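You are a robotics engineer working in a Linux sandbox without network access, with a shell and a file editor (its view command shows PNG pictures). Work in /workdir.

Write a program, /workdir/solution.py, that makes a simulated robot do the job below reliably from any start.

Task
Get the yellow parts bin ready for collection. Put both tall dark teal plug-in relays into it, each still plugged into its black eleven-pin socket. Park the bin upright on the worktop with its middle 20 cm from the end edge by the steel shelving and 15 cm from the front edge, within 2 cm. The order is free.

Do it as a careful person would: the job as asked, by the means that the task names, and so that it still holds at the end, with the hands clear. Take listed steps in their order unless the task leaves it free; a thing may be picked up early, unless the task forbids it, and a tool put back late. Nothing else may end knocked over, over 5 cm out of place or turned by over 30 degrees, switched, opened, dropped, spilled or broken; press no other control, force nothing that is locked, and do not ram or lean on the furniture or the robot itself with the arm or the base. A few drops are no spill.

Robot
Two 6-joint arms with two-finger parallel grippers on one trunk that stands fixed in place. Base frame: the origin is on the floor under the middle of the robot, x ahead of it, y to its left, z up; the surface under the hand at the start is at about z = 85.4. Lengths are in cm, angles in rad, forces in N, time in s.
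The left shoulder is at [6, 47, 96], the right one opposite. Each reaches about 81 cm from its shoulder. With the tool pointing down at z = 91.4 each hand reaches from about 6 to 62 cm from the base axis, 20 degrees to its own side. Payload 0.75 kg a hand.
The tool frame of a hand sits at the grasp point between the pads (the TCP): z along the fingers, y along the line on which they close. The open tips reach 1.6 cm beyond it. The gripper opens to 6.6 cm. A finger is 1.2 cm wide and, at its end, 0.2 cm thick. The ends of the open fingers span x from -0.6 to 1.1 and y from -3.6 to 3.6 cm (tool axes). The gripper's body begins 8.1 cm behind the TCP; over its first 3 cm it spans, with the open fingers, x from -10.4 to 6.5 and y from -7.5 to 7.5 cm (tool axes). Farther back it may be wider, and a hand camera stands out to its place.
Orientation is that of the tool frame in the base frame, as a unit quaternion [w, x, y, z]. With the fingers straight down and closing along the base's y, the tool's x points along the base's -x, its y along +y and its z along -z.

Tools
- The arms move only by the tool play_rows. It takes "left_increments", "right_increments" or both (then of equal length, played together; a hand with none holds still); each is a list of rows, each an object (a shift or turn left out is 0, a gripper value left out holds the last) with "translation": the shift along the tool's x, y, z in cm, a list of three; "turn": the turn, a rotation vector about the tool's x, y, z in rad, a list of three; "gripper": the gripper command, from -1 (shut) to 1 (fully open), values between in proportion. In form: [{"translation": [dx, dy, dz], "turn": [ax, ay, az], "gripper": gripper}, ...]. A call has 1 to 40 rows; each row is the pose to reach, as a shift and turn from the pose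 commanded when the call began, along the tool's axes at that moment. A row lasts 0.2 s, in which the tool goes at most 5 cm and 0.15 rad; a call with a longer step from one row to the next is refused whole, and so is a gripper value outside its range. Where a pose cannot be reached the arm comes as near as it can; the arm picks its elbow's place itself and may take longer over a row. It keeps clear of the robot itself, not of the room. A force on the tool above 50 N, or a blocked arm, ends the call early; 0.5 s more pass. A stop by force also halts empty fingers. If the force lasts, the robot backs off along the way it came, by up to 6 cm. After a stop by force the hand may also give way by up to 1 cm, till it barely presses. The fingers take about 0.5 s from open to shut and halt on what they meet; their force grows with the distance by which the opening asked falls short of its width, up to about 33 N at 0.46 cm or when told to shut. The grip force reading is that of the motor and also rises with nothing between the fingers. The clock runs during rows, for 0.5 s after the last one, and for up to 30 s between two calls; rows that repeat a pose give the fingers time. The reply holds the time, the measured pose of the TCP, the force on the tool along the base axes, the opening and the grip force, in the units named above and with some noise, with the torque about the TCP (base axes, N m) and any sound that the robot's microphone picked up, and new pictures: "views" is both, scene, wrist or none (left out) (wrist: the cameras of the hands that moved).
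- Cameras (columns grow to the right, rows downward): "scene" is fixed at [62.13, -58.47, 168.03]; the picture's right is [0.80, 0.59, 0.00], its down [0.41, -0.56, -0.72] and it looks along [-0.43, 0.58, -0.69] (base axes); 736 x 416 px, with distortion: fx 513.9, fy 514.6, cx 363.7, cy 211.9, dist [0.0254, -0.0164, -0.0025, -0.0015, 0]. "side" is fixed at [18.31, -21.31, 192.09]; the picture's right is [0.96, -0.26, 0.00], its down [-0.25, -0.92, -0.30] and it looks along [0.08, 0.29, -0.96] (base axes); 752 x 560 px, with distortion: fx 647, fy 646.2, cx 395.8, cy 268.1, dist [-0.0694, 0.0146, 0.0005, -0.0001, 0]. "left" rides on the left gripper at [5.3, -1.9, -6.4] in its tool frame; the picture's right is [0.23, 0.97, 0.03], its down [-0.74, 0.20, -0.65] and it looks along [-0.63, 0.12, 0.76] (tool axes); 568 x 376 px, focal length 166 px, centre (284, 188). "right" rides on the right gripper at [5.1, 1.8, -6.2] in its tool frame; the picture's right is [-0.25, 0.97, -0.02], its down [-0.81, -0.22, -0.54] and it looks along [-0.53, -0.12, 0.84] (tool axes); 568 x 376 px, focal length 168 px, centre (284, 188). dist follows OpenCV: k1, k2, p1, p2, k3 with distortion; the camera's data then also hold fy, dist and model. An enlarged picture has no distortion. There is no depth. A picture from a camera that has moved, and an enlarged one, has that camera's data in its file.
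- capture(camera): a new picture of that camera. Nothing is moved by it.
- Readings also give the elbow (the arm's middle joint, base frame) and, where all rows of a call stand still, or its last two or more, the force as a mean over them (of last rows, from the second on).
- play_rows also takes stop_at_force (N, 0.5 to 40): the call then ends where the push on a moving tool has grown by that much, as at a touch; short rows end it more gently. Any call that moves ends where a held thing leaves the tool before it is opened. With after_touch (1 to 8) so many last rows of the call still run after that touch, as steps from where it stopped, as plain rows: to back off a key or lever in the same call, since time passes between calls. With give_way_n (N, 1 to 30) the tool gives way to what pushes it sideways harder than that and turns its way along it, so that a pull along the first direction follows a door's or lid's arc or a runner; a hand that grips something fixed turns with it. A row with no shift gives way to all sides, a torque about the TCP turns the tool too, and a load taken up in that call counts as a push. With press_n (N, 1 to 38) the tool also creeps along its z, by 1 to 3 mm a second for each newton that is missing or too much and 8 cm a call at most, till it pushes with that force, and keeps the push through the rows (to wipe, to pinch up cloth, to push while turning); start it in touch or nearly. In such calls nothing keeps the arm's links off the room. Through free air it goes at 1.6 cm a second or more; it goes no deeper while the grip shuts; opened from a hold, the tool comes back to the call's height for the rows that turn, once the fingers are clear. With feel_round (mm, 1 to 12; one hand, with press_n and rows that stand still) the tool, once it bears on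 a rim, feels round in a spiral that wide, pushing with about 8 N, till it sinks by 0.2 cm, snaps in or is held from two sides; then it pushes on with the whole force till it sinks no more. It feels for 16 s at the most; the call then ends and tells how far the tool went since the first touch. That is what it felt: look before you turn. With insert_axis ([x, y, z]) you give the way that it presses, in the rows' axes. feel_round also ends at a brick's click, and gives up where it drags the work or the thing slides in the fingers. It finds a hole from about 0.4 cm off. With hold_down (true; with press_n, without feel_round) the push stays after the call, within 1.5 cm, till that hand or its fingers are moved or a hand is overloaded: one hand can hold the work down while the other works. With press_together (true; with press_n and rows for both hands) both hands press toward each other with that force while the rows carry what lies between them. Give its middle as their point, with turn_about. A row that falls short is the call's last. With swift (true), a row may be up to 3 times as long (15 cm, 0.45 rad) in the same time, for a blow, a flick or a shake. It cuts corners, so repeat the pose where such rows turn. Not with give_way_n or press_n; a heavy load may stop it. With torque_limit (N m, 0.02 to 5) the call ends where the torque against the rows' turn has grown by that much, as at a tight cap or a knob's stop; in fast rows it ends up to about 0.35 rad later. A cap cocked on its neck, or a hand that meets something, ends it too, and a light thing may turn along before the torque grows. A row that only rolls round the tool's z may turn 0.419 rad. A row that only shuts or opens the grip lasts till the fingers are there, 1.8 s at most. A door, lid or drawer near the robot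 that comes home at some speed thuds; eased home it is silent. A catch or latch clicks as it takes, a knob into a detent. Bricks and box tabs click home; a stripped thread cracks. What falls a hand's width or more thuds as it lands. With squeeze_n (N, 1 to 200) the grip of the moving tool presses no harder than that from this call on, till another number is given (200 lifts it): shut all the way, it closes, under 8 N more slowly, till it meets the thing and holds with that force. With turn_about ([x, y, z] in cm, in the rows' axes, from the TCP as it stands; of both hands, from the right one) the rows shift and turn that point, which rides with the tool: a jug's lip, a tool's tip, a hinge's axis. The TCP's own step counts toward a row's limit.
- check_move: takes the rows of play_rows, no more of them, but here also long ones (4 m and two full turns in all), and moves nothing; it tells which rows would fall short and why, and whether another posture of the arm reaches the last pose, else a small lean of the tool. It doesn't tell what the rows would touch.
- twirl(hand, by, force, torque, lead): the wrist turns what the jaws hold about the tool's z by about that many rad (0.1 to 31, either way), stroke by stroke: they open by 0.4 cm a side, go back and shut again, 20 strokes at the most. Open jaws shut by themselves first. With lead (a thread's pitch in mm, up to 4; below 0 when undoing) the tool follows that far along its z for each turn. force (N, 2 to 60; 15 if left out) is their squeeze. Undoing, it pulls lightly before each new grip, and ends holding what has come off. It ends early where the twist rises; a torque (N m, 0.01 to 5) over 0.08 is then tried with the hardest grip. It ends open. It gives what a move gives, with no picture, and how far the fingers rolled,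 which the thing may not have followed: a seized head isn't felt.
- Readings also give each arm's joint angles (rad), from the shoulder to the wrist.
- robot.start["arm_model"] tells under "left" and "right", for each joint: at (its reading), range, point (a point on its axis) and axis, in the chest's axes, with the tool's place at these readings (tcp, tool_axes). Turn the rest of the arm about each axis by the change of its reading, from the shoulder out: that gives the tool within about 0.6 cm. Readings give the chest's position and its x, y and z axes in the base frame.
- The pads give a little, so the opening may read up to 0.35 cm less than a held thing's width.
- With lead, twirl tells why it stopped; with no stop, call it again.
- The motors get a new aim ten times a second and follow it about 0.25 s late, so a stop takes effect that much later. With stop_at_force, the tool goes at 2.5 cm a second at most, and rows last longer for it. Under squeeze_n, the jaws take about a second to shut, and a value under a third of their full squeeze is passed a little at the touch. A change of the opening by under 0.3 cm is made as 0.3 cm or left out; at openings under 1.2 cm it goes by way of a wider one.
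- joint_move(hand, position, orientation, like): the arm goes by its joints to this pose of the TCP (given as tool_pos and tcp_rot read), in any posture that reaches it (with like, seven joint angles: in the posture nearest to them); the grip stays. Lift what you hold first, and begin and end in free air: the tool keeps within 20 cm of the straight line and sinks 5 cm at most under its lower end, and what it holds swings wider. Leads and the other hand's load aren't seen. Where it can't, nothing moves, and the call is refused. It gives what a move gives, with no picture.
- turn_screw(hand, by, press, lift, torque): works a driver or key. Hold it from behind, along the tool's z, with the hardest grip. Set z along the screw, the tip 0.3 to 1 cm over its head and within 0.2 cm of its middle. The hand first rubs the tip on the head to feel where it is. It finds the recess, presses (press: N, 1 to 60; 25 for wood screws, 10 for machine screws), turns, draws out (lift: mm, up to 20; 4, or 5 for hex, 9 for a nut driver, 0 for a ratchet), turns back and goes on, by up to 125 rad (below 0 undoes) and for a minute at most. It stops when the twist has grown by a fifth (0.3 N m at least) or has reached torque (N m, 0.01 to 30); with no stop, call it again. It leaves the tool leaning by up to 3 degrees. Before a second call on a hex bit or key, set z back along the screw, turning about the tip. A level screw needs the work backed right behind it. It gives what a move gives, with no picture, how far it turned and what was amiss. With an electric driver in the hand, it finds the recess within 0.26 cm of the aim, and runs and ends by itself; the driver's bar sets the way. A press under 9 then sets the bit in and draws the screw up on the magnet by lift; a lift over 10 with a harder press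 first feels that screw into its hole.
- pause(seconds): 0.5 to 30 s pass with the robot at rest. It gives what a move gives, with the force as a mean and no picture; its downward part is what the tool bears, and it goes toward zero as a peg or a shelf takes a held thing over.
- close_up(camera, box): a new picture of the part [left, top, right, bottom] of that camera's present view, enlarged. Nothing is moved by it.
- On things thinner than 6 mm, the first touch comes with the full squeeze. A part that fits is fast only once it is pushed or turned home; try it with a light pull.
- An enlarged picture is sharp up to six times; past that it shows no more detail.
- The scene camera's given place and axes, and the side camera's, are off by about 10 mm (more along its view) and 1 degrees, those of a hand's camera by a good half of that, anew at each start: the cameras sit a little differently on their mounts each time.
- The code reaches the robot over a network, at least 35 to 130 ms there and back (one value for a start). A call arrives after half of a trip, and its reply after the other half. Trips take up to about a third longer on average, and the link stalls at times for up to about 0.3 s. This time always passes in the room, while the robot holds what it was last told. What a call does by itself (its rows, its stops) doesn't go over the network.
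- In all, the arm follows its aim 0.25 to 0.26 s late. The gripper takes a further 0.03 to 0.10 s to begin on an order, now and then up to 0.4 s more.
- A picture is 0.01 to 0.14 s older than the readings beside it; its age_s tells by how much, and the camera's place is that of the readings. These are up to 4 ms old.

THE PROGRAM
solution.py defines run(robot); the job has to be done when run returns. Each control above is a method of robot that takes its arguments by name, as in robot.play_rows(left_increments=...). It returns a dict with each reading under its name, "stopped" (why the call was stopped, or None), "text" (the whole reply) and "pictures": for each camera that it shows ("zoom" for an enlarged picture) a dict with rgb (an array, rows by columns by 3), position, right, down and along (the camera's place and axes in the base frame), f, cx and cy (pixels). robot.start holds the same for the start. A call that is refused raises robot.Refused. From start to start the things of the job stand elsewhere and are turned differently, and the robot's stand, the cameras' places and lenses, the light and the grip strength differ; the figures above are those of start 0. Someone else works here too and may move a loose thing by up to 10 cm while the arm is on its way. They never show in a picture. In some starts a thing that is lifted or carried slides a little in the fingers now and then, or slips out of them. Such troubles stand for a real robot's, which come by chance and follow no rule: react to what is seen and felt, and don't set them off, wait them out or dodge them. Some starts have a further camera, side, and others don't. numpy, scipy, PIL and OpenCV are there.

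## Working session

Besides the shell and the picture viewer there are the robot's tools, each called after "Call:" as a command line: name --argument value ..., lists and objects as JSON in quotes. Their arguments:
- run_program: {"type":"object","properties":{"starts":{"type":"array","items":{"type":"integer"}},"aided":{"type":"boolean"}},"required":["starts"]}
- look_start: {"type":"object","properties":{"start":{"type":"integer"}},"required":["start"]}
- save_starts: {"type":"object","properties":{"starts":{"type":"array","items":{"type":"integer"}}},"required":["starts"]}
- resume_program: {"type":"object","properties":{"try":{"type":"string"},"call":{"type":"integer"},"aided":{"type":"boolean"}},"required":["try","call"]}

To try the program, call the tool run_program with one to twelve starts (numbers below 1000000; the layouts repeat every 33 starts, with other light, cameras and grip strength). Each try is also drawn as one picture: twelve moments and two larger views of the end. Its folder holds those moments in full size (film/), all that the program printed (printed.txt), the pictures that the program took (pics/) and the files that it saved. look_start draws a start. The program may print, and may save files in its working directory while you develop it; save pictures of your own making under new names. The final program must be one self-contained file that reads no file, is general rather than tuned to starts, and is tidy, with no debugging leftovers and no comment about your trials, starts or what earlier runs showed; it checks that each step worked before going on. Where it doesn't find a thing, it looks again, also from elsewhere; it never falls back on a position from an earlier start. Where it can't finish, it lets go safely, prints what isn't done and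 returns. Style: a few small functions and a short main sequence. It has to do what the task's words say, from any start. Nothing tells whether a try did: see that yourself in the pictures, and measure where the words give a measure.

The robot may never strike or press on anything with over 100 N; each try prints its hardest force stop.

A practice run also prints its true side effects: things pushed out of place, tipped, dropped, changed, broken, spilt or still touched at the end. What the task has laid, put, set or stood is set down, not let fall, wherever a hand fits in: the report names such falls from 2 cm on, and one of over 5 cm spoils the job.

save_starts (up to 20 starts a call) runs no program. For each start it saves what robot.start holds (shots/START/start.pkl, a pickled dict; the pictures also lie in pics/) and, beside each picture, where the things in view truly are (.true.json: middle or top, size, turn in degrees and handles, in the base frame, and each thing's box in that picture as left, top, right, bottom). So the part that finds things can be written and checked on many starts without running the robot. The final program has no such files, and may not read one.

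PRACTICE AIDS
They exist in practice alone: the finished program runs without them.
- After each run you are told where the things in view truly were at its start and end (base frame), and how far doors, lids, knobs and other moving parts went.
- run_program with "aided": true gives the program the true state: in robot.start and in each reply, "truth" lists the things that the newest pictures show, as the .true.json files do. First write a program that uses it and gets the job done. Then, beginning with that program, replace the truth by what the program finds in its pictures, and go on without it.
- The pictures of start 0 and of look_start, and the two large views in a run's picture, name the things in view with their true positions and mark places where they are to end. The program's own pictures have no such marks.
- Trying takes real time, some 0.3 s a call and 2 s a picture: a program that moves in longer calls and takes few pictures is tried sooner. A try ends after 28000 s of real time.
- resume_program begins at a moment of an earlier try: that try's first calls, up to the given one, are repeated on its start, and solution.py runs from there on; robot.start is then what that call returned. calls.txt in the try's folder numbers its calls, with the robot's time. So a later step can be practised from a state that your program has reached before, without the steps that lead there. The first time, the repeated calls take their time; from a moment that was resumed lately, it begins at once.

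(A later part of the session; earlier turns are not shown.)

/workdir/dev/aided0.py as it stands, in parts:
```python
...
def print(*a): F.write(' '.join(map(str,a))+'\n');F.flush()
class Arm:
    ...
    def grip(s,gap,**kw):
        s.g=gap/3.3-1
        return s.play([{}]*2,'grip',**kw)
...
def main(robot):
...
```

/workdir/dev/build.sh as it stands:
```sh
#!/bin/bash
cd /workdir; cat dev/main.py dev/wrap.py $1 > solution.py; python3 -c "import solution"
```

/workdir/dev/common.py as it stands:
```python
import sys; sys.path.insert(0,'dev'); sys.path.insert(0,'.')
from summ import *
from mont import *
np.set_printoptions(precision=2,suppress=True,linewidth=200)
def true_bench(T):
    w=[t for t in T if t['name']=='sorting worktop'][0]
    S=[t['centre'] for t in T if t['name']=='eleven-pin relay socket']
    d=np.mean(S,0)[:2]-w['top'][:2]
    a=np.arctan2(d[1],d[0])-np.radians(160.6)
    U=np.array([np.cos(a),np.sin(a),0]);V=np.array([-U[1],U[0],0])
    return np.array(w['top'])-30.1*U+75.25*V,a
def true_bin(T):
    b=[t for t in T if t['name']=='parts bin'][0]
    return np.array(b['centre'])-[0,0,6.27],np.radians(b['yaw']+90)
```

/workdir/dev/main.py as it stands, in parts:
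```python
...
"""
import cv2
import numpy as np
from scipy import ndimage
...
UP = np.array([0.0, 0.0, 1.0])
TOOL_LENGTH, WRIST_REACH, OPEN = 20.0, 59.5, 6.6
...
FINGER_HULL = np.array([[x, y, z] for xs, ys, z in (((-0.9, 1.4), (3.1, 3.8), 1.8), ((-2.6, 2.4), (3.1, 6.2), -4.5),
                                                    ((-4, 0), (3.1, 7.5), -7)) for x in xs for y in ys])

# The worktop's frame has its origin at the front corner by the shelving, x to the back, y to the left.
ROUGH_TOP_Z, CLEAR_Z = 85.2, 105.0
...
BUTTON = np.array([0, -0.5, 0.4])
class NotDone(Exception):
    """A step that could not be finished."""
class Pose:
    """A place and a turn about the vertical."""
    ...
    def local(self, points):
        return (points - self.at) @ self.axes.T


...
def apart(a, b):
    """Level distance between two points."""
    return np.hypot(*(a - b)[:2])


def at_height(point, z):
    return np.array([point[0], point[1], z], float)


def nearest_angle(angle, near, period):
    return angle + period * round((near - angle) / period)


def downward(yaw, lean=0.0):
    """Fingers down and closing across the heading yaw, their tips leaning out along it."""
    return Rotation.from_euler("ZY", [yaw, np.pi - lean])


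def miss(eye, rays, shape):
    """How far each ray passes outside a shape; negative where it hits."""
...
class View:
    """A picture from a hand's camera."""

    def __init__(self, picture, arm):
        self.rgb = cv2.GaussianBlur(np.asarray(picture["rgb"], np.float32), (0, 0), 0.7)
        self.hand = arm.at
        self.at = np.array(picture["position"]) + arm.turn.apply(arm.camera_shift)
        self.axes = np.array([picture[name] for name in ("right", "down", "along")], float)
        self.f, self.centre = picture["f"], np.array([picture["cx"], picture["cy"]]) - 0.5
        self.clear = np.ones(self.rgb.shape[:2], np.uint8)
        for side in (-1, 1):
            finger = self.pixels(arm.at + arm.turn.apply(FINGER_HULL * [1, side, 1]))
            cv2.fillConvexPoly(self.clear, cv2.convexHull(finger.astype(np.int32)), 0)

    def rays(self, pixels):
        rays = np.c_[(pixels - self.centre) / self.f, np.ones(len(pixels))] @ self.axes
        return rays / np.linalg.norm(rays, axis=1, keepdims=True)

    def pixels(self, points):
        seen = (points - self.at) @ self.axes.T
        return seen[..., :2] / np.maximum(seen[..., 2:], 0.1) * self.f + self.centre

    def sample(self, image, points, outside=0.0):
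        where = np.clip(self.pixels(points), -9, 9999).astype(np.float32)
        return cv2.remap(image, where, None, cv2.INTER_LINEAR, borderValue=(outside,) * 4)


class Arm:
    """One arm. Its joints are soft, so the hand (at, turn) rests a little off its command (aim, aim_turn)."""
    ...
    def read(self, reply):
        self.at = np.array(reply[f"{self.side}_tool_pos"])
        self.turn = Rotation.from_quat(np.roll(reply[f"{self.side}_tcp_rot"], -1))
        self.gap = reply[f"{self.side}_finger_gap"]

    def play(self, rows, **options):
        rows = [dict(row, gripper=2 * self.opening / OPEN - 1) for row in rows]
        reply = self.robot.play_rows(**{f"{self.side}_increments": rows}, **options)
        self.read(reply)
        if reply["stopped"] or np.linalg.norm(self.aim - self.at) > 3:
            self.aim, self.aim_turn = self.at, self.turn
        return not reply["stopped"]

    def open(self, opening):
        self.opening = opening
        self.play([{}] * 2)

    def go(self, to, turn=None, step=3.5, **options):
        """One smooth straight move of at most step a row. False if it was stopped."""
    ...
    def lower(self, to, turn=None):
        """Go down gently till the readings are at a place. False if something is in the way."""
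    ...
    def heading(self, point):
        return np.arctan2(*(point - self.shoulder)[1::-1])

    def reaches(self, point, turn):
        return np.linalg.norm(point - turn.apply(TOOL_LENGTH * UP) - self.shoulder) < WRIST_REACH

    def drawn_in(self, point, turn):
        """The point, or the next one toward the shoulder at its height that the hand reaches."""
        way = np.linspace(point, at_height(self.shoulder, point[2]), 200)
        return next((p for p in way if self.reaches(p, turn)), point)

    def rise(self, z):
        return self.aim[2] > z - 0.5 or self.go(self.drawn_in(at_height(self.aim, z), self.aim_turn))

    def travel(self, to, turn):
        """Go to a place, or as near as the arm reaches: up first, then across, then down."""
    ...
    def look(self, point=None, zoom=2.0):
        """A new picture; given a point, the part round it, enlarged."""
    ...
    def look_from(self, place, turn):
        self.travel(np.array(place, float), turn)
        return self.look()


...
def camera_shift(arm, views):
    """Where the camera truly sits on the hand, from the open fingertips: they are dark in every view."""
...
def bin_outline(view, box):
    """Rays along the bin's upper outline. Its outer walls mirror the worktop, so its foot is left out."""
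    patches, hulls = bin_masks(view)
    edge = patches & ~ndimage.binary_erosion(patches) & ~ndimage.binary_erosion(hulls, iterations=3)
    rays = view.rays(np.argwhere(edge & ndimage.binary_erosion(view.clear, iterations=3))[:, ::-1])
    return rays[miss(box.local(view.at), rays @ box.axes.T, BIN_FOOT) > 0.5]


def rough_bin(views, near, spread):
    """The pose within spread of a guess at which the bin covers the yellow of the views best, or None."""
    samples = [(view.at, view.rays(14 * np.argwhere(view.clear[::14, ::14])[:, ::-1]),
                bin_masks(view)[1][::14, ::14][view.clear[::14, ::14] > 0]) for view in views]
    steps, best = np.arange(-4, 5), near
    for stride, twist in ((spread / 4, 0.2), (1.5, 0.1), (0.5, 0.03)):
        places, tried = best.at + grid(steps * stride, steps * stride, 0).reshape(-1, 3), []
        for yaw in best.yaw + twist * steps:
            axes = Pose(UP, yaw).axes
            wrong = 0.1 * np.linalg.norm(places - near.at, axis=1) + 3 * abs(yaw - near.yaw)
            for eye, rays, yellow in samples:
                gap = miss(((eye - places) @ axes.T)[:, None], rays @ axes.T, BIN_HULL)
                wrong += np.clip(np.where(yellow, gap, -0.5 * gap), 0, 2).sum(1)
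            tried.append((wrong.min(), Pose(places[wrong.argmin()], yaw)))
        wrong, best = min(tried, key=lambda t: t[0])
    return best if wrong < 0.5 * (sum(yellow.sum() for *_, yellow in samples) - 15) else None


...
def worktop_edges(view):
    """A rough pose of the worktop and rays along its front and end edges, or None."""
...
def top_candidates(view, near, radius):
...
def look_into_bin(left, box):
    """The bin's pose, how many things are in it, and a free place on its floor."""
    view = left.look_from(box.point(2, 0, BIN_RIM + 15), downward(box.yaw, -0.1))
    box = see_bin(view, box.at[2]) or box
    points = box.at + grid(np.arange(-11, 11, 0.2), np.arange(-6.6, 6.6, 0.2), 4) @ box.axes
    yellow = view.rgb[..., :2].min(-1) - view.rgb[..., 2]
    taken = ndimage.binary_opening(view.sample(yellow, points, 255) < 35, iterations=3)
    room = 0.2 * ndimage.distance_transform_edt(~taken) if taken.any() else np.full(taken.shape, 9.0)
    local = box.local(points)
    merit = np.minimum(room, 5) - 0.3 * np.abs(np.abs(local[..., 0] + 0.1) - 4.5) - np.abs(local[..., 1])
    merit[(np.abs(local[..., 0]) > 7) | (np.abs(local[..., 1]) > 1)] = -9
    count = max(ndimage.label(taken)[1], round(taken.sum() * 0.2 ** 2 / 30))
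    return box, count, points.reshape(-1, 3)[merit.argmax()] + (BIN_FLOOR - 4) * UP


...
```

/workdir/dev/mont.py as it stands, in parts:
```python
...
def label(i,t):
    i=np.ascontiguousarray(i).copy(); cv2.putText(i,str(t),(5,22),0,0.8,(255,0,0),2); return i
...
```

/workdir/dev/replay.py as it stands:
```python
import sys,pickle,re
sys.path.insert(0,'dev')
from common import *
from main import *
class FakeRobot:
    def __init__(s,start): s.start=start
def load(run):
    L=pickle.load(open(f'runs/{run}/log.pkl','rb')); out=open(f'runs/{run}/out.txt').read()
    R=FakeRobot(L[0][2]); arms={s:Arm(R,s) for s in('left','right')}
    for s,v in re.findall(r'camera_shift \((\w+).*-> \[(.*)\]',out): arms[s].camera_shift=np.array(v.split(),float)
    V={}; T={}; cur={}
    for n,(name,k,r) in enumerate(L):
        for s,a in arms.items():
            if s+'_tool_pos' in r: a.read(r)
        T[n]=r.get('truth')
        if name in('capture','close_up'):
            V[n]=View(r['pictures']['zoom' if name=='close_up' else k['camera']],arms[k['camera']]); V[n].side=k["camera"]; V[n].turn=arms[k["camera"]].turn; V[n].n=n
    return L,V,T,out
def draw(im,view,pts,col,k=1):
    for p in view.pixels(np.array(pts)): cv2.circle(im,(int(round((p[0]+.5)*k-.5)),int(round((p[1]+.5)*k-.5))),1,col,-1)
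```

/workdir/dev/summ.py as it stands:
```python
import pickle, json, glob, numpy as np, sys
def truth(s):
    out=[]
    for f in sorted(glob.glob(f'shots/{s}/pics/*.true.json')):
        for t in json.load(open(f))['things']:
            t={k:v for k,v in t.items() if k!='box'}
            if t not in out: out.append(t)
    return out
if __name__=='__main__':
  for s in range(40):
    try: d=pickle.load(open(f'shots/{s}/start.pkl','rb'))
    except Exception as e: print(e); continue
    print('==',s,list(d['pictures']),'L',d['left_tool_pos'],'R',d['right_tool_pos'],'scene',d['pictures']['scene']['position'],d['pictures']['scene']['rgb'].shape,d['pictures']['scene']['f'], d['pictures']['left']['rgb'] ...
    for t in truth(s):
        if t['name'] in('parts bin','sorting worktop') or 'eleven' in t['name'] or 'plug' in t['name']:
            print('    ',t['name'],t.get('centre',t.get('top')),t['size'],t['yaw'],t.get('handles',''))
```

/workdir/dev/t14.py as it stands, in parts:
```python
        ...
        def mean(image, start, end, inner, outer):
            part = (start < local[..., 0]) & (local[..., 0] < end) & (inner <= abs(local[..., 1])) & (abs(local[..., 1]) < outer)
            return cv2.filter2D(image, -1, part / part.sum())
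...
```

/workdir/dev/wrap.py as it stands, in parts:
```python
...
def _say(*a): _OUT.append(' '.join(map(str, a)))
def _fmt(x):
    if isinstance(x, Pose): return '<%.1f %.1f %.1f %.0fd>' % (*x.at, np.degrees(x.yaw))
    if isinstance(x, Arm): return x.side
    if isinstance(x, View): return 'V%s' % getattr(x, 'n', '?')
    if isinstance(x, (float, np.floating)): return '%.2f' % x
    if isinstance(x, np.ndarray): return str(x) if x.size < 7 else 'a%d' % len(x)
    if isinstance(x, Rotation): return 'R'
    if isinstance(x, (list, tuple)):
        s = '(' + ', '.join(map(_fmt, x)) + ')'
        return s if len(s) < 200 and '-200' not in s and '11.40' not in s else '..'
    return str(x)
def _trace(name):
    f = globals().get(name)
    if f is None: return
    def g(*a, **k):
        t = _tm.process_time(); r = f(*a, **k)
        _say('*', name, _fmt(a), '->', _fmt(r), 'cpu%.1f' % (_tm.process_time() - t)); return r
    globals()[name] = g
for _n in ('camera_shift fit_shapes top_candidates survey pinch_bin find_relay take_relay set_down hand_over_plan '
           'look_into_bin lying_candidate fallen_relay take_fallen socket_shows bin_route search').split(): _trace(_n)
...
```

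View /workdir/m.png

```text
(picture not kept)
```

```bash
cd /workdir && grep -n "^def \|^class " dev/main.py | tr '\n' ' ' | cut -c1-2500; cat > dev/t15.py <<'EOF'
from replay import *
import main,glob
def pattern(k,h):
    def top_pattern():
        angles = np.arange(16) * np.pi / 8
        n = np.c_[np.cos(angles), np.sin(angles), 0 * angles]
        normals=[n*k]; points = [BUTTON + h * n]
        for side in (-1, 1):
            points += [np.linspace([-1.3, 1.06 + side * 0.48, 0], [1.3, 1.06 + side * 0.48, 0], 8),
                       np.linspace([side * 1.5, 0.76, 0], [side * 1.5, 1.36, 0], 8)]
            normals += [np.tile([0, side*0.8, 0], (8, 1)), np.tile([side*0.8, 0, 0], (8, 1))]
        return np.vstack(points) - BUTTON, np.vstack(normals)
    return top_pattern
S=[]
for run in sorted(r[5:] for r in glob.glob('runs/00[78]_*')):
    L,V,T,out=load(run)
    for n,near,rad in re.findall(r'top_candidates \(V(\d+), \[(.*?)\], (\d+)',out)[:7]:
        n=int(n); S.append((run[9:],V[n],np.array(near.split(),float),int(rad),[np.array(t['centre']) for t in T[n] if t['name']=='teal plug-in relay' and t['tilt']<10]))
for name,pat in (('old',main.top_pattern),('1.5',pattern(1.5,0.5))):
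    main.top_pattern=pat; tr=[];fa=[]
    for s,v,near,rad,truth in S:
        c=top_candidates(v,near,rad)
        for t in truth:
            m=[m for m,p in c if apart(p.at,t)<2.2]
            if apart(t,near)<8: tr.append((round(float(max(m,default=0)),2),s,v.n))
        fa+=[(round(float(m),2),s,v.n,round(float(p.at[2]-near[2]),1)) for m,p in c if all(apart(p.at,t)>2.2 for t in truth)]
    print(name,len(tr),sorted(tr)[:6],'\n   ',sorted(fa)[-6:])
EOF
python3 dev/t15.py
```

```text
36:class NotDone(Exception): 40:class Pose: 55:def grid(xs, ys, z): 59:def apart(a, b): 64:def at_height(point, z): 68:def nearest_angle(angle, near, period): 72:def downward(yaw, lean=0.0): 77:def miss(eye, rays, shape): 88:class View: 115:class Arm: 203:def camera_shift(arm, views): 222:def bin_masks(view): 234:def bin_outline(view, box): 242:def rough_bin(views, near, spread): 260:def edge_points(view, frame, across, along): 274:def worktop_edges(view): 288:def fit_shapes(views, shapes, poses, outlines, z_weight): 316:def top_pattern(): 328:def top_match(view, grey, buttons, yaws, width=0.15): 338:def refine_top(view, grey, button, yaw): 351:def top_candidates(view, near, radius): 368:def standing_relays(view, near, radius): 376:def calibrate(arm, outlooks): 386:def find_worktop(left): 394:def survey(left, worktop): 409:def see_bin(view, z): 417:def wall_grip(arm, box): 426:def pinch_bin(arm, box): 448:def slide_bin(arm, box, goal): 460:def park_bin(left, right, worktop, within): 484:def rest(arm): 489:def in_bin(box, point): 493:def find_relay(left, right, worktop, box): 507:def relay_turn(arm, relay, lean): 512:def holds_relay(arm): 516:def take_relay(arm, relay, lean): 537:def set_down(arm, z): 551:def hand_over_plan(left, right, worktop, relay): 563:def hand_over(left, right, worktop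, relay): 577:def look_into_bin(left, box): 592:def put_in_bin(left, box, relay, place): 604:def load_relays(left, right, worktop, box): 618:def run(robot): 
old 65 [(0.0, '2', 97), (0.0, '2', 100), (0.6, '5', 82), (0.61, '5', 83), (0.8, '5', 80), (0.81, '8', 79)] 
    [(0.42, '1', 42, 1.7), (0.43, '5', 57, -0.4), (0.47, '2', 113, -4.1), (0.56, '5', 78, -6.2), (0.83, '5', 78, -0.2), (0.88, '12', 77, -0.7)]
1.5 65 [(0.0, '2', 97), (0.0, '2', 100), (0.68, '5', 83), (0.7, '5', 82), (0.89, '12', 81), (0.9, '1', 65)] 
    [(0.41, '2', 113, -3.6), (0.42, '3', 75, 0.9), (0.43, '1', 42, 1.5), (0.46, '5', 78, 0.0), (0.88, '5', 78, -0.2), (0.9, '12', 77, -0.8)]
```

```bash
cd /workdir && cp dev/main.py dev/main_v1.py && python3 - <<'EOF'
s=open('dev/main.py').read()
a=s.index('# The worktop\'s frame'); b=s.index('class NotDone')
s=s[:a]+'''# The worktop's frame is at its front corner by the shelving, with x to the back and y to the left.
ROUGH_TOP_Z, CLEAR_Z = 85.2, 105.0
WORKTOP = np.array([[0, -200, -3], [80, 0, 0]])
PARK, ASIDE = (15.0, -20.0), (15.0, -14.0)

# The bin's frame is under its middle, with x from its low front to its back.
BIN_WALL, BIN_RIM, BIN_FLOOR = 7.25, 12.5, 0.4
BIN = np.array([[-11.6, -BIN_WALL, 0], [11.6, BIN_WALL, BIN_RIM]])

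# The frame of a relay's top is at its middle, with x along the socket and y toward the label.
RELAY_HEIGHT, STANDING_GRIP, LYING_GRIP = 8.1, 6.4, 3.3
RELAY_HULL = np.array([[x, y, z] for x in (-2.2, 2.2) for y in (-2.2, 2.2) for z in (0.3, -6)])
BUTTON = np.array([0, -0.5, 0.4])


'''+s[b:]
s=s.replace('''def grid(xs''','''class Relay(Pose):
    """Where to grip a relay and the heading across which the fingers close."""

    def __init__(self, at, yaw, lying):
        super().__init__(at, yaw)
        self.lying = lying


def grid(xs''',1)
a=s.index('def miss('); b=s.index('class View')
s=s[:a]+'''def miss(eye, rays, corners):
    """How far each ray passes outside the box with these two corners; negative where it hits."""
    i, j = [1, 2, 0], [2, 0, 1]
    size, half = np.abs(rays) + 1e-9, (corners[1] - corners[0]) / 2
    gap = np.abs(np.cross(eye - corners.mean(0), rays)) - half[i] * size[:, j] - half[j] * size[:, i]
    return (gap / np.hypot(size[:, i], size[:, j])).max(-1)


'''+s[b:]
s=s.replace('''            finger = self.pixels(arm.at + arm.turn.apply(FINGER_HULL * [1, side, 1]))
            cv2.fillConvexPoly(self.clear, cv2.convexHull(finger.astype(np.int32)), 0)
''','''            self.hide(arm.at + arm.turn.apply(FINGER_HULL * [1, side, 1]))

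    def hide(self, hull):
        cv2.fillConvexPoly(self.clear, cv2.convexHull(self.pixels(hull).astype(np.int32)), 0)
''')
s=s.replace('"""A picture from a hand\'s camera."""','"""A picture from a hand\'s camera; clear marks what the open fingers do not hide."""')
s=s.replace('''if reply["stopped"] or np.linalg.norm(self.aim - self.at) > 3:''','''if reply["stopped"] or "press_n" in options or np.linalg.norm(self.aim - self.at) > 3:''')
s=s.replace("BIN_FOOT) > 0.5","BIN * [1, 1, 0]) > 0.5").replace("BIN_HULL)","BIN)")
a=s.index('def fit_shapes')
s=s[:a]+'''def fit_boxes(views, sizes, poses, outlines, z_weight):
    """Fit boxes that share a level to their outlines in each view, along with each view's own error.

    Gives their poses, or None if the outlines do not bear them out.
    """
    def unpack(x):
        places = x[1:1 + 3 * len(poses)].reshape(-1, 3)
        return [Pose([*p[:2], x[0]], p[2]) for p in places], x[1 + places.size:].reshape(-1, 6)

    def misses(x):
        fitted, errors = unpack(x)
        turns = Rotation.from_rotvec(errors[:, :3]).as_matrix()
        eyes = [view.hand + error[3:] + turn @ (view.at - view.hand) for view, error, turn in zip(views, errors, turns)]
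        return [np.concatenate([miss(pose.local(eye), rays @ turn.T @ pose.axes.T, size)
                                for eye, turn, rays in zip(eyes, turns, outline)])
                for size, pose, outline in zip(sizes, fitted, outlines)]

    def cost(x, scale):
        errors = unpack(x)[1]
        shared = errors.mean(0) * [1, 1, 1, 0, 0, 0]
        doubts = np.r_[np.ravel((errors - shared) * [50, 50, 50, 3, 3, 3]), shared[:3] * [20, 20, 12]]
        return np.r_[scale * np.arctan(np.concatenate(misses(x)) / scale), doubts, (x - guess) * weights]

    x = guess = np.r_[poses[0].at[2], np.ravel([[*p.at[:2], p.yaw] for p in poses]), np.zeros(6 * len(views))]
    weights = np.r_[z_weight, np.full(len(x) - 1, 0.1)]
    for scale in (2, 0.7, 0.3):
        x = least_squares(cost, x, args=(scale,), x_scale="jac", ftol=1e-4, max_nfev=40).x
    if abs(x[0] - guess[0]) < 3 and all(np.sum(np.abs(m) < 0.4) > max(40, 0.6 * len(m)) for m in misses(x)):
        return unpack(x)[0]


def see_bin(view, near):
    """The bin's pose from one close view, or None."""
    box = rough_bin([view], near, 12)
    poses = box and fit_boxes([view], [BIN], [box], [[bin_outline(view, box)]], 6)
    return poses and poses[0]


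def top_pattern():
    """Points round the white button and label of a relay's top, from the button, and steps outward from them."""
    angles = np.arange(16) * np.pi / 8
    ring = np.c_[np.cos(angles), np.sin(angles), 0 * angles]
    points, outward = [BUTTON + 0.5 * ring], [0.22 * ring]
    for side in (-1, 1):
        points += [np.linspace([-1.3, 1.06 + side * 0.48, 0], [1.3, 1.06 + side * 0.48, 0], 8),
                   np.linspace([side * 1.5, 0.76, 0], [side * 1.5, 1.36, 0], 8)]
        outward += [np.tile([0, 0.12 * side, 0], (8, 1)), np.tile([0.12 * side, 0, 0], (8, 1))]
    return np.vstack(points) - BUTTON, np.vstack(outward)


def top_match(view, grey, buttons, yaws, width=1.0):
    """How well a relay's top shows for each place of its button and each yaw; 1 at best."""
    points, outward = top_pattern()
    axes = np.array([Pose(UP, yaw).axes for yaw in yaws])
    inner, outer = (view.sample(grey, buttons[:, None] + ((points + shift * outward) @ axes).reshape(-1, 3), 4)
                    .reshape(len(buttons), len(yaws), 6, 8) for shift in (-width, width))
    contrast = np.tanh(3 * (inner - outer)).mean(-1)
    return 0.7 * contrast.mean(-1) + 0.3 * contrast.min(-1) - inner.std((-1, -2))


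def refine_top(view, grey, button, yaw):
    """The best match near a rough one, and its pose. The pattern's size tells the height."""
    moves = np.array([[0.1, 0, 0], [0, 0.1, 0], 0.5 * (button - view.at) / (button - view.at)[2]])

    def match(x, width):
        return top_match(view, grey, button + x[None, :3] @ moves, [yaw + 0.05 * x[3]], width)[0, 0]

    x = minimize(lambda x: -match(x, 1) - match(x, 0.4), np.zeros(4), method="Nelder-Mead",
                 options={"initial_simplex": np.eye(5, 4), "xatol": 0.05, "maxfev": 150}).x
    top = Pose(button + x[:3] @ moves, yaw + 0.05 * x[3])
    return match(x, 1), Pose(top.point(*-BUTTON), top.yaw)


def top_candidates(view, near, radius):
    """Matches and poses of the likeliest relay tops round a point at about their height."""
    grey = np.log(view.rgb.min(-1) + 25)
    span = np.arange(-radius, radius, 0.1)
    points = near + grid(span, span, BUTTON[2])
    spots = -ndimage.gaussian_laplace(view.sample(grey, points, 4), 3.2)
    spots[spots < ndimage.maximum_filter(spots, 7)] = 0
    rays = points.reshape(-1, 3)[np.argsort(-spots, axis=None)[:120]] - view.at
    buttons = view.at + rays[:, None] * np.linspace(0.85, 1.15, 7)[:, None]
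    yaws = np.arange(-np.pi, np.pi, np.pi / 30)
    match = top_match(view, grey, buttons.reshape(-1, 3), yaws).reshape(len(rays), -1)
    found = []
    for spot in np.argsort(-match.max(1))[:4]:
        depth, turn = divmod(match[spot].argmax(), len(yaws))
        found.append(refine_top(view, grey, buttons[spot, depth], yaws[turn]))
    return found


def lying_candidate(view, worktop, near, radius):
    """Match and pose of the likeliest relay on its side: a teal body with free flanks on a black socket."""
    span = np.arange(-radius - 5, radius + 5, 0.2)
    points = at_height(near, worktop.at[2]) + grid(span, span, LYING_GRIP)
    seen = view.sample(view.clear, points) * (worktop.local(points)[..., 0] > 0.5)
    pale = np.percentile(view.rgb[view.clear > 0], 75, axis=0)
    red, green, blue = np.moveaxis(view.sample(view.rgb, points) / pale, -1, 0)
    dark = np.clip(2 - 5 * np.maximum(red, green), -1, 1) * seen
    teal = np.clip(3 * (np.minimum(green, blue) - red) / (green + 0.03), 0, 1) * seen * (blue < 1.6 * green)
    offsets, tried = grid(*[np.linspace(-5, 5, 51)] * 2, 0), []
    for yaw in np.arange(-np.pi, np.pi, np.pi / 36):
        x, y, _ = np.moveaxis(Pose(0 * UP, yaw).local(offsets), -1, 0)
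        long, wide = np.abs(x - 1) < 2.8, np.abs(y) < 1.75
        body, socket, sides, flanks = (part / part.sum() for part in (
            long & wide, (np.abs(x + 3) < 1.2) & wide, long & wide & (np.abs(y) > 1.1), long & ~wide & (np.abs(y) < 2.8)))
        colour = cv2.filter2D(teal, -1, body - socket)
        match = (0.4 * colour + 0.2 * cv2.filter2D(dark, -1, socket + sides - flanks)) * (colour > 0.1)
        tried.append((match.max(), Relay(points.reshape(-1, 3)[match.argmax()], yaw, True)))
    return max(tried, key=lambda t: t[0])


def see_relays(view, worktop, near, radius, may_lie):
    """The relays that show round a point; lying ones first, then the nearest.

    A standing one is gripped along its socket, whose ends keep other things away from the fingers.
    """
    top_z = max(near[2] - STANDING_GRIP, worktop.at[2]) + RELAY_HEIGHT
    relays = []
    for match, top in top_candidates(view, at_height(near, top_z), radius):
        if match > 0.6 and abs(top.at[2] - top_z) < 3.5:
            relays.append(Relay(top.point(0, 0, STANDING_GRIP - RELAY_HEIGHT), top.yaw + np.pi / 2, False))
            view.hide(top.at + RELAY_HULL @ top.axes)
    if may_lie:
        match, relay = lying_candidate(view, worktop, near, radius)
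        relays += [relay] if match > 0.35 else []
    return sorted(relays, key=lambda relay: (not relay.lying, apart(relay.at, near)))


# ---------------------------------------------------------------- getting ready

def rest(arm):
    side = np.sign(arm.shoulder[1])
    place = np.array([24, side * 31, ROUGH_TOP_Z + 27])
    if np.linalg.norm(place - arm.aim) > 1:
        arm.travel(place, downward(-side * 0.5))


def calibrate(arm, outlooks):
    views = [arm.first_view]
    for place, yaw in outlooks:
        views.append(arm.look_from(place, downward(yaw, 0.1)))
        shift = camera_shift(arm, views) if len(views) > 2 else None
        if shift is not None:
            arm.camera_shift = shift
            return


def get_ready(left, right):
    """Draw the left hand back from the shelving and find where both cameras sit."""
    if left.at[1] > 30:
        left.go(np.array([20, *left.at[1:]]))
        left.go(np.array([20, 26, left.at[2]]))
    rest(right)
    calibrate(left, [((27, 14, 115), 0), ((27, 26, 117), -0.4), ((32, 22, 114), 0.2)])
    calibrate(right, [((36, -14, 110), 0.7), ((30, -12, 111), 0.3), ((38, -20, 112), 0.9)])


def find_worktop(left):
    for place in ((24, 26, 116), (18, 32, 115), (32, 18, 114)):
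        edges = worktop_edges(left.look_from(place, downward(0)))
        if edges:
            return edges[0]
    raise NotDone("the worktop's corner was not found")


def close_in(arm, thing, grip, see, heights, steady):
    """Come down over a thing and, once two looks in a row agree, grip it. Gives its pose, or None."""
    height = heights[0]
    for _ in range(7):
        place, turn = grip(thing)
        last, thing = thing, arm.travel(place + height * UP, turn) and see(thing)
        if not thing or not arm.reaches(*grip(thing)):
            return None
        if height == heights[1] and apart(last.at, thing.at) < steady:
            if not arm.lower(*grip(thing)):
                return None
            arm.open(0)
            return thing
        height = heights[1] if apart(last.at, thing.at) < 3 else heights[0]


# ---------------------------------------------------------------- the bin

def survey(left, worktop):
    """The poses of the worktop and the bin, from views over the corner and along the front edge."""
    for back, height in ((4, 27), (-1, 30), (8, 25)):
        views = [left.look_from(worktop.point(back, y, height), downward(worktop.yaw + yaw))
                 for y, yaw in ((-9, -0.2), (-22, -0.15), (-39, 0))]
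        edges = [worktop_edges(view) for view in views]
        box = rough_bin(views, Pose(worktop.point(20, -33, 0), worktop.yaw), 20)
        if box and sum(map(bool, edges)) >= 2:
            outlines = [[e[1] if e else np.empty((0, 3)) for e in edges], [bin_outline(view, box) for view in views]]
            poses = fit_boxes(views, (WORKTOP, BIN), (worktop, box), outlines, 1.2)
            if poses:
                return poses
    raise NotDone("the bin or the worktop's edges could not be measured")


def wall_grip(arm, box):
    """Place and turn for pinching the near side wall, as close to its middle as the arm reaches."""
    side = np.sign(box.local(arm.shoulder)[1])
    grips = [(box.point(along, side * BIN_WALL, BIN_RIM - 1.3), downward(box.yaw, lean))
             for along, lean in ((0, 0), (0, 0.25), (-4, 0.25), (-8, 0.25), (-8, 0.5), (-8, 0.7))]
    return next(((place, turn) for place, turn in grips if arm.reaches(place + 6 * UP, turn)), grips[-1])


def slide_bin(arm, box, goal):
    """Slide the pinched bin toward the front till it is level with the goal, then along to it."""
    held, turn, z = box.local(arm.at), arm.aim_turn, arm.aim[2]
    offset = goal.local(box.at)
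    stops = [Pose(goal.point(0, offset[1], 0), goal.yaw)] if offset[0] > 1.5 and abs(offset[1]) > 3 else []
    for stop in [box, *stops, goal]:
        place, new_turn = at_height(stop.point(*held), z + 1.2), Rotation.from_euler("z", stop.yaw - box.yaw) * turn
        if not 0.1 < arm.gap < 1.2 or not arm.go(place, new_turn, step=1.5):
            return
    arm.go(at_height(arm.aim + place - arm.at, z), step=1)


def move_bin(arm, box, goal):
    seen = close_in(arm, box, lambda box: wall_grip(arm, box), lambda box: see_bin(arm.look(), box), (14, 6), 0.8)
    if seen:
        # The survey shares its errors with the goal, so it counts unless the bin has moved since.
        slide_bin(arm, box if apart(seen.at, box.at) < 2.5 else seen, goal)
    arm.open(OPEN)
    arm.rise(CLEAR_Z)


def park_bin(left, right, worktop, place, within):
    """Move the bin till a survey finds it at a place. Gives the poses of the worktop and the bin."""
    for tries_left in range(6, -1, -1):
        rest(right)
        worktop, box = survey(left, worktop)
        goal = Pose(worktop.point(*place, 0), worktop.yaw)
        if apart(box.at, goal.at) < (within if tries_left > 2 else 1.6):
            return worktop, box
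        if tries_left and left.reaches(*wall_grip(left, box)):
            move_bin(left, box, goal)
        elif tries_left:
            rest(left)
            move_bin(right, box, Pose(goal.point(0, goal.local(box.at)[1], 0), goal.yaw))
    raise NotDone("the bin is not at its place")


# ---------------------------------------------------------------- the relays

def relays_round(left, right, worktop, box, place, may_lie):
    """Look down at a place with the nearer hand. Gives the relays there that are outside the bin."""
    arm, other = sorted((left, right), key=lambda arm: apart(arm.shoulder, place))
    place = at_height(place, worktop.at[2] + STANDING_GRIP)
    rest(other)
    arm.travel(place + 19 * UP, downward(0))
    relays = see_relays(arm.look(place), worktop, place, 14 if may_lie else 20, may_lie)
    return [relay for relay in relays if np.any(np.abs(box.local(relay.at))[:2] > BIN[1, :2])]


def find_relay(left, right, worktop, box, last_places):
    """The next relay: round the places where one was let go, else the one nearest to the bin along the front."""
    for place in last_places[::-1]:
        relays = [relay for shift in ((5, -4, 0), (0, 4, 0))
                  for relay in relays_round(left, right, worktop, box, place + shift, True)]
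        if relays:
            return min(relays, key=lambda relay: apart(relay.at, box.at))
    for may_lie, back in ((False, 10), (False, 16), (True, 10), (True, 16)):
        for y in (-22, -4, -42, 10):
            relays = relays_round(left, right, worktop, box, worktop.point(back, y - worktop.at[1], 0), may_lie)
            if relays:
                return min(relays, key=lambda relay: apart(relay.at, box.at))
    raise NotDone("a relay was not found")


def relay_grip(arm, relay, lean):
    return relay.at, downward(nearest_angle(relay.yaw, arm.heading(relay.at), np.pi), lean)


def reaches_relay(arm, relay, lean):
    place, turn = relay_grip(arm, relay, lean)
    return arm.reaches(place + 5.5 * UP, turn)


def holds_relay(arm):
    return arm.opening == 0 and 2.9 < arm.gap < 4.1


def take_relay(arm, worktop, relay, lean):
    def see(last):
        for point in (last.at, None):
            relays = see_relays(arm.look(point), worktop, last.at, 12, last.lying)
            if relays:
                return relays[0]

    return close_in(arm, relay, lambda relay: relay_grip(arm, relay, lean), see, (13, 5.5), 0.6) and holds_relay(arm)


def carry(arm, to, turn, lift):
    """Carry the held relay over to a place and press lightly till it rests. False if it is lost or blocked."""
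    if not (arm.rise(to[2] + lift + 1) and arm.go(arm.drawn_in(to + lift * UP, turn), turn) and holds_relay(arm)):
        return False
    arm.lower(to + UP)
    for _ in range(5):
        before = arm.at[2]
        if before > to[2] + 3 or not holds_relay(arm):
            return False
        arm.play([{}] * 8, press_n=5, insert_axis=arm.aim_turn.inv().apply(-UP).tolist())
        if before - arm.at[2] < 0.5:
            break
    return holds_relay(arm)


def move_relay(arm, worktop, relay, target, lean, lift):
    """Set a relay down at a target, or back where it was if the way is blocked. False if it did not get there."""
    done = False
    if take_relay(arm, worktop, relay, lean):
        start, turn = arm.at, arm.aim_turn
        done = carry(arm, at_height(target.at, start[2] + BIN_FLOOR), relay_grip(arm, target, lean)[1], lift)
        if not done and holds_relay(arm):
            carry(arm, start, turn, lift)
    arm.open(min(OPEN, max(5, arm.gap + 1)))
    arm.rise(worktop.at[2] + RELAY_HEIGHT + 4)
    arm.rise(CLEAR_Z)
    arm.open(OPEN)
    return done


def hand_over_plan(left, right, worktop, relay):
    """A place for the relay that both hands reach, and the lean that the right one needs."""
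    for lean, back, y in product((0, 0.2, 0.35, 0.5), (10, 9, 8, 7), range(-46, -37)):
        spot = Relay(at_height(worktop.point(back, y, 0), relay.at[2]), worktop.yaw + np.pi / 2, relay.lying)
        beyond = Pose(spot.point(-1.5, 0, 0), spot.yaw)
        if reaches_relay(left, beyond, 0) and reaches_relay(right, spot, lean) and reaches_relay(right, relay, lean):
            return spot, lean
    raise NotDone("a relay is out of reach")


def look_into_bin(left, box):
    """The bin's pose, the area that dark things cover in it, and a free place on its floor."""
    view = left.look_from(box.point(1, 0, BIN_RIM + 15), downward(box.yaw, -0.1))
    box = see_bin(view, box)
    if not box:
        raise NotDone("the bin was lost from sight")
    floor = grid(np.arange(-11, 11, 0.2), np.arange(-6.4, 6.5, 0.2), 4)
    points = box.at + floor @ box.axes
    red = view.sample(view.rgb[..., 0].copy(), points)
    taken = (red < 0.45 * np.percentile(red, 70)) & (view.sample(view.clear, points) > 0)
    room = 0.2 * ndimage.distance_transform_edt(~np.pad(taken, 30, constant_values=False) ^ np.pad(0 * taken > 0, 30, constant_values=False))[30:-30, 30:-30] if taken.any() else np.full(taken.shape, 9.0)
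    merit = np.minimum(room, 5) - 0.3 * np.abs(np.abs(floor[..., 0]) - 4.5) + 0.02 * floor[..., 0]
    merit[(np.abs(floor[..., 0]) > 6.5) | (np.abs(floor[..., 1]) > 0.1)] = -9
    return box, taken.sum() * 0.2 ** 2, Pose(points.reshape(-1, 3)[merit.argmax()], box.yaw)


def load_relay(left, right, worktop, box):
    """Get one more relay into the bin. Gives the bin's pose."""
    box, covered, place = look_into_bin(left, box)
    relay, last_places = None, []
    for _ in range(10):
        relay = relay or find_relay(left, right, worktop, box, last_places[-2:])
        if abs(box.local(relay.at)[1]) < BIN_WALL + 9:
            box, covered, place = look_into_bin(left, park_bin(left, right, worktop, ASIDE, 1.5)[1])
        if reaches_relay(left, relay, 0):
            rest(right)
            move_relay(left, worktop, relay, place, 0, BIN_RIM + 2.5)
            relay, last_places = None, last_places + [left.at]
            box, now_covered, place = look_into_bin(left, box)
            if now_covered > covered + 7:
                return box
        else:
            rest(left)
            spot, lean = hand_over_plan(left, right, worktop, relay)
            relay = spot if move_relay(right, worktop, relay, spot, lean, 3.8) else None
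            last_places.append(right.at)
    raise NotDone("a relay is not in the bin")


def run(robot):
    left, right = Arm(robot, "left"), Arm(robot, "right")
    try:
        get_ready(left, right)
        worktop, box = park_bin(left, right, find_worktop(left), PARK, 0.9)
        box = load_relay(left, right, worktop, box)
        load_relay(left, right, worktop, box)
        park_bin(left, right, worktop, PARK, 1.2)
    except (NotDone, robot.Refused) as problem:
        print(f"Not done: {problem}.")
'''
s=s.replace("room = 0.2 * ndimage.distance_transform_edt(~np.pad(taken, 30, constant_values=False) ^ np.pad(0 * taken > 0, 30, constant_values=False))[30:-30, 30:-30] if","room = 0.2 * ndimage.distance_transform_edt(~taken) if")
s=s.replace("import cv2\n","from itertools import product\n\nimport cv2\n",1)
open('dev/main.py','w').write(s)
w=open('dev/wrap.py').read()
a=w.index("for _n in ("); b=w.index("_vi =")
w=w[:a]+"for _n in 'camera_shift survey see_bin find_relay lying_candidate see_relays take_relay carry hand_over_plan look_into_bin'.split(): _trace(_n)\n"+w[b:]
w=w.replace("_say('*', name, _fmt(a), '->', _fmt(r), 'cpu%.1f' % (_tm.process_time() - t))","_say('*', name, _fmt(a[:1]), '->', _fmt(r))")
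w=w.replace("return '<%.1f %.1f %.1f %.0fd>' % (*x.at, np.degrees(x.yaw))","return '<%.1f %.1f %.1f %.0fd%s>' % (*x.at, np.degrees(x.yaw), ' L' * getattr(x, 'lying', 0))")
open('dev/wrap.py','w').write(w)
EOF
cat > dev/rep.py <<'EOF'
import sys,re,pickle,glob
sys.path.insert(0,'dev')
from common import *
full='-v' in sys.argv
for run in [a for a in sys.argv[1:] if a[0]!='-']:
  for d in sorted(glob.glob(f'runs/{run}'),key=lambda x:int(x.split('start')[1])):
    out=open(d+'/out.txt').read().split('\n'); print('==',d)
    for i,l in enumerate(out):
        if re.search('stopped|out of reach|Error|heard|blocked|itself',l) or re.search(r'-> (None|False|\(\))$',l) or 'lying_c' in l or 'look_into' in l or (full and (l.startswith('*') or l.startswith('      T'))):
            print(re.sub(r' +',' ',l).replace("'",'')[:150])
            if 'left the tool' in l and not full and out[i+1].startswith('      T'): print(out[i+1][4:120])
EOF
dev/build.sh; python3 - <<'EOF'
import pickle
L=pickle.load(open('/workdir/runs/008_start4/log.pkl','rb'))
print([l for l in L[30][2]['text'].split('\n') if 'reach' in l])
EOF
```

```text
['left hand out of reach, approached as far as the arm can: row 9 (row 9: joint 5 at its end (1 is at the shoulder); short by 0.6 cm and 0.017 rad)']
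```

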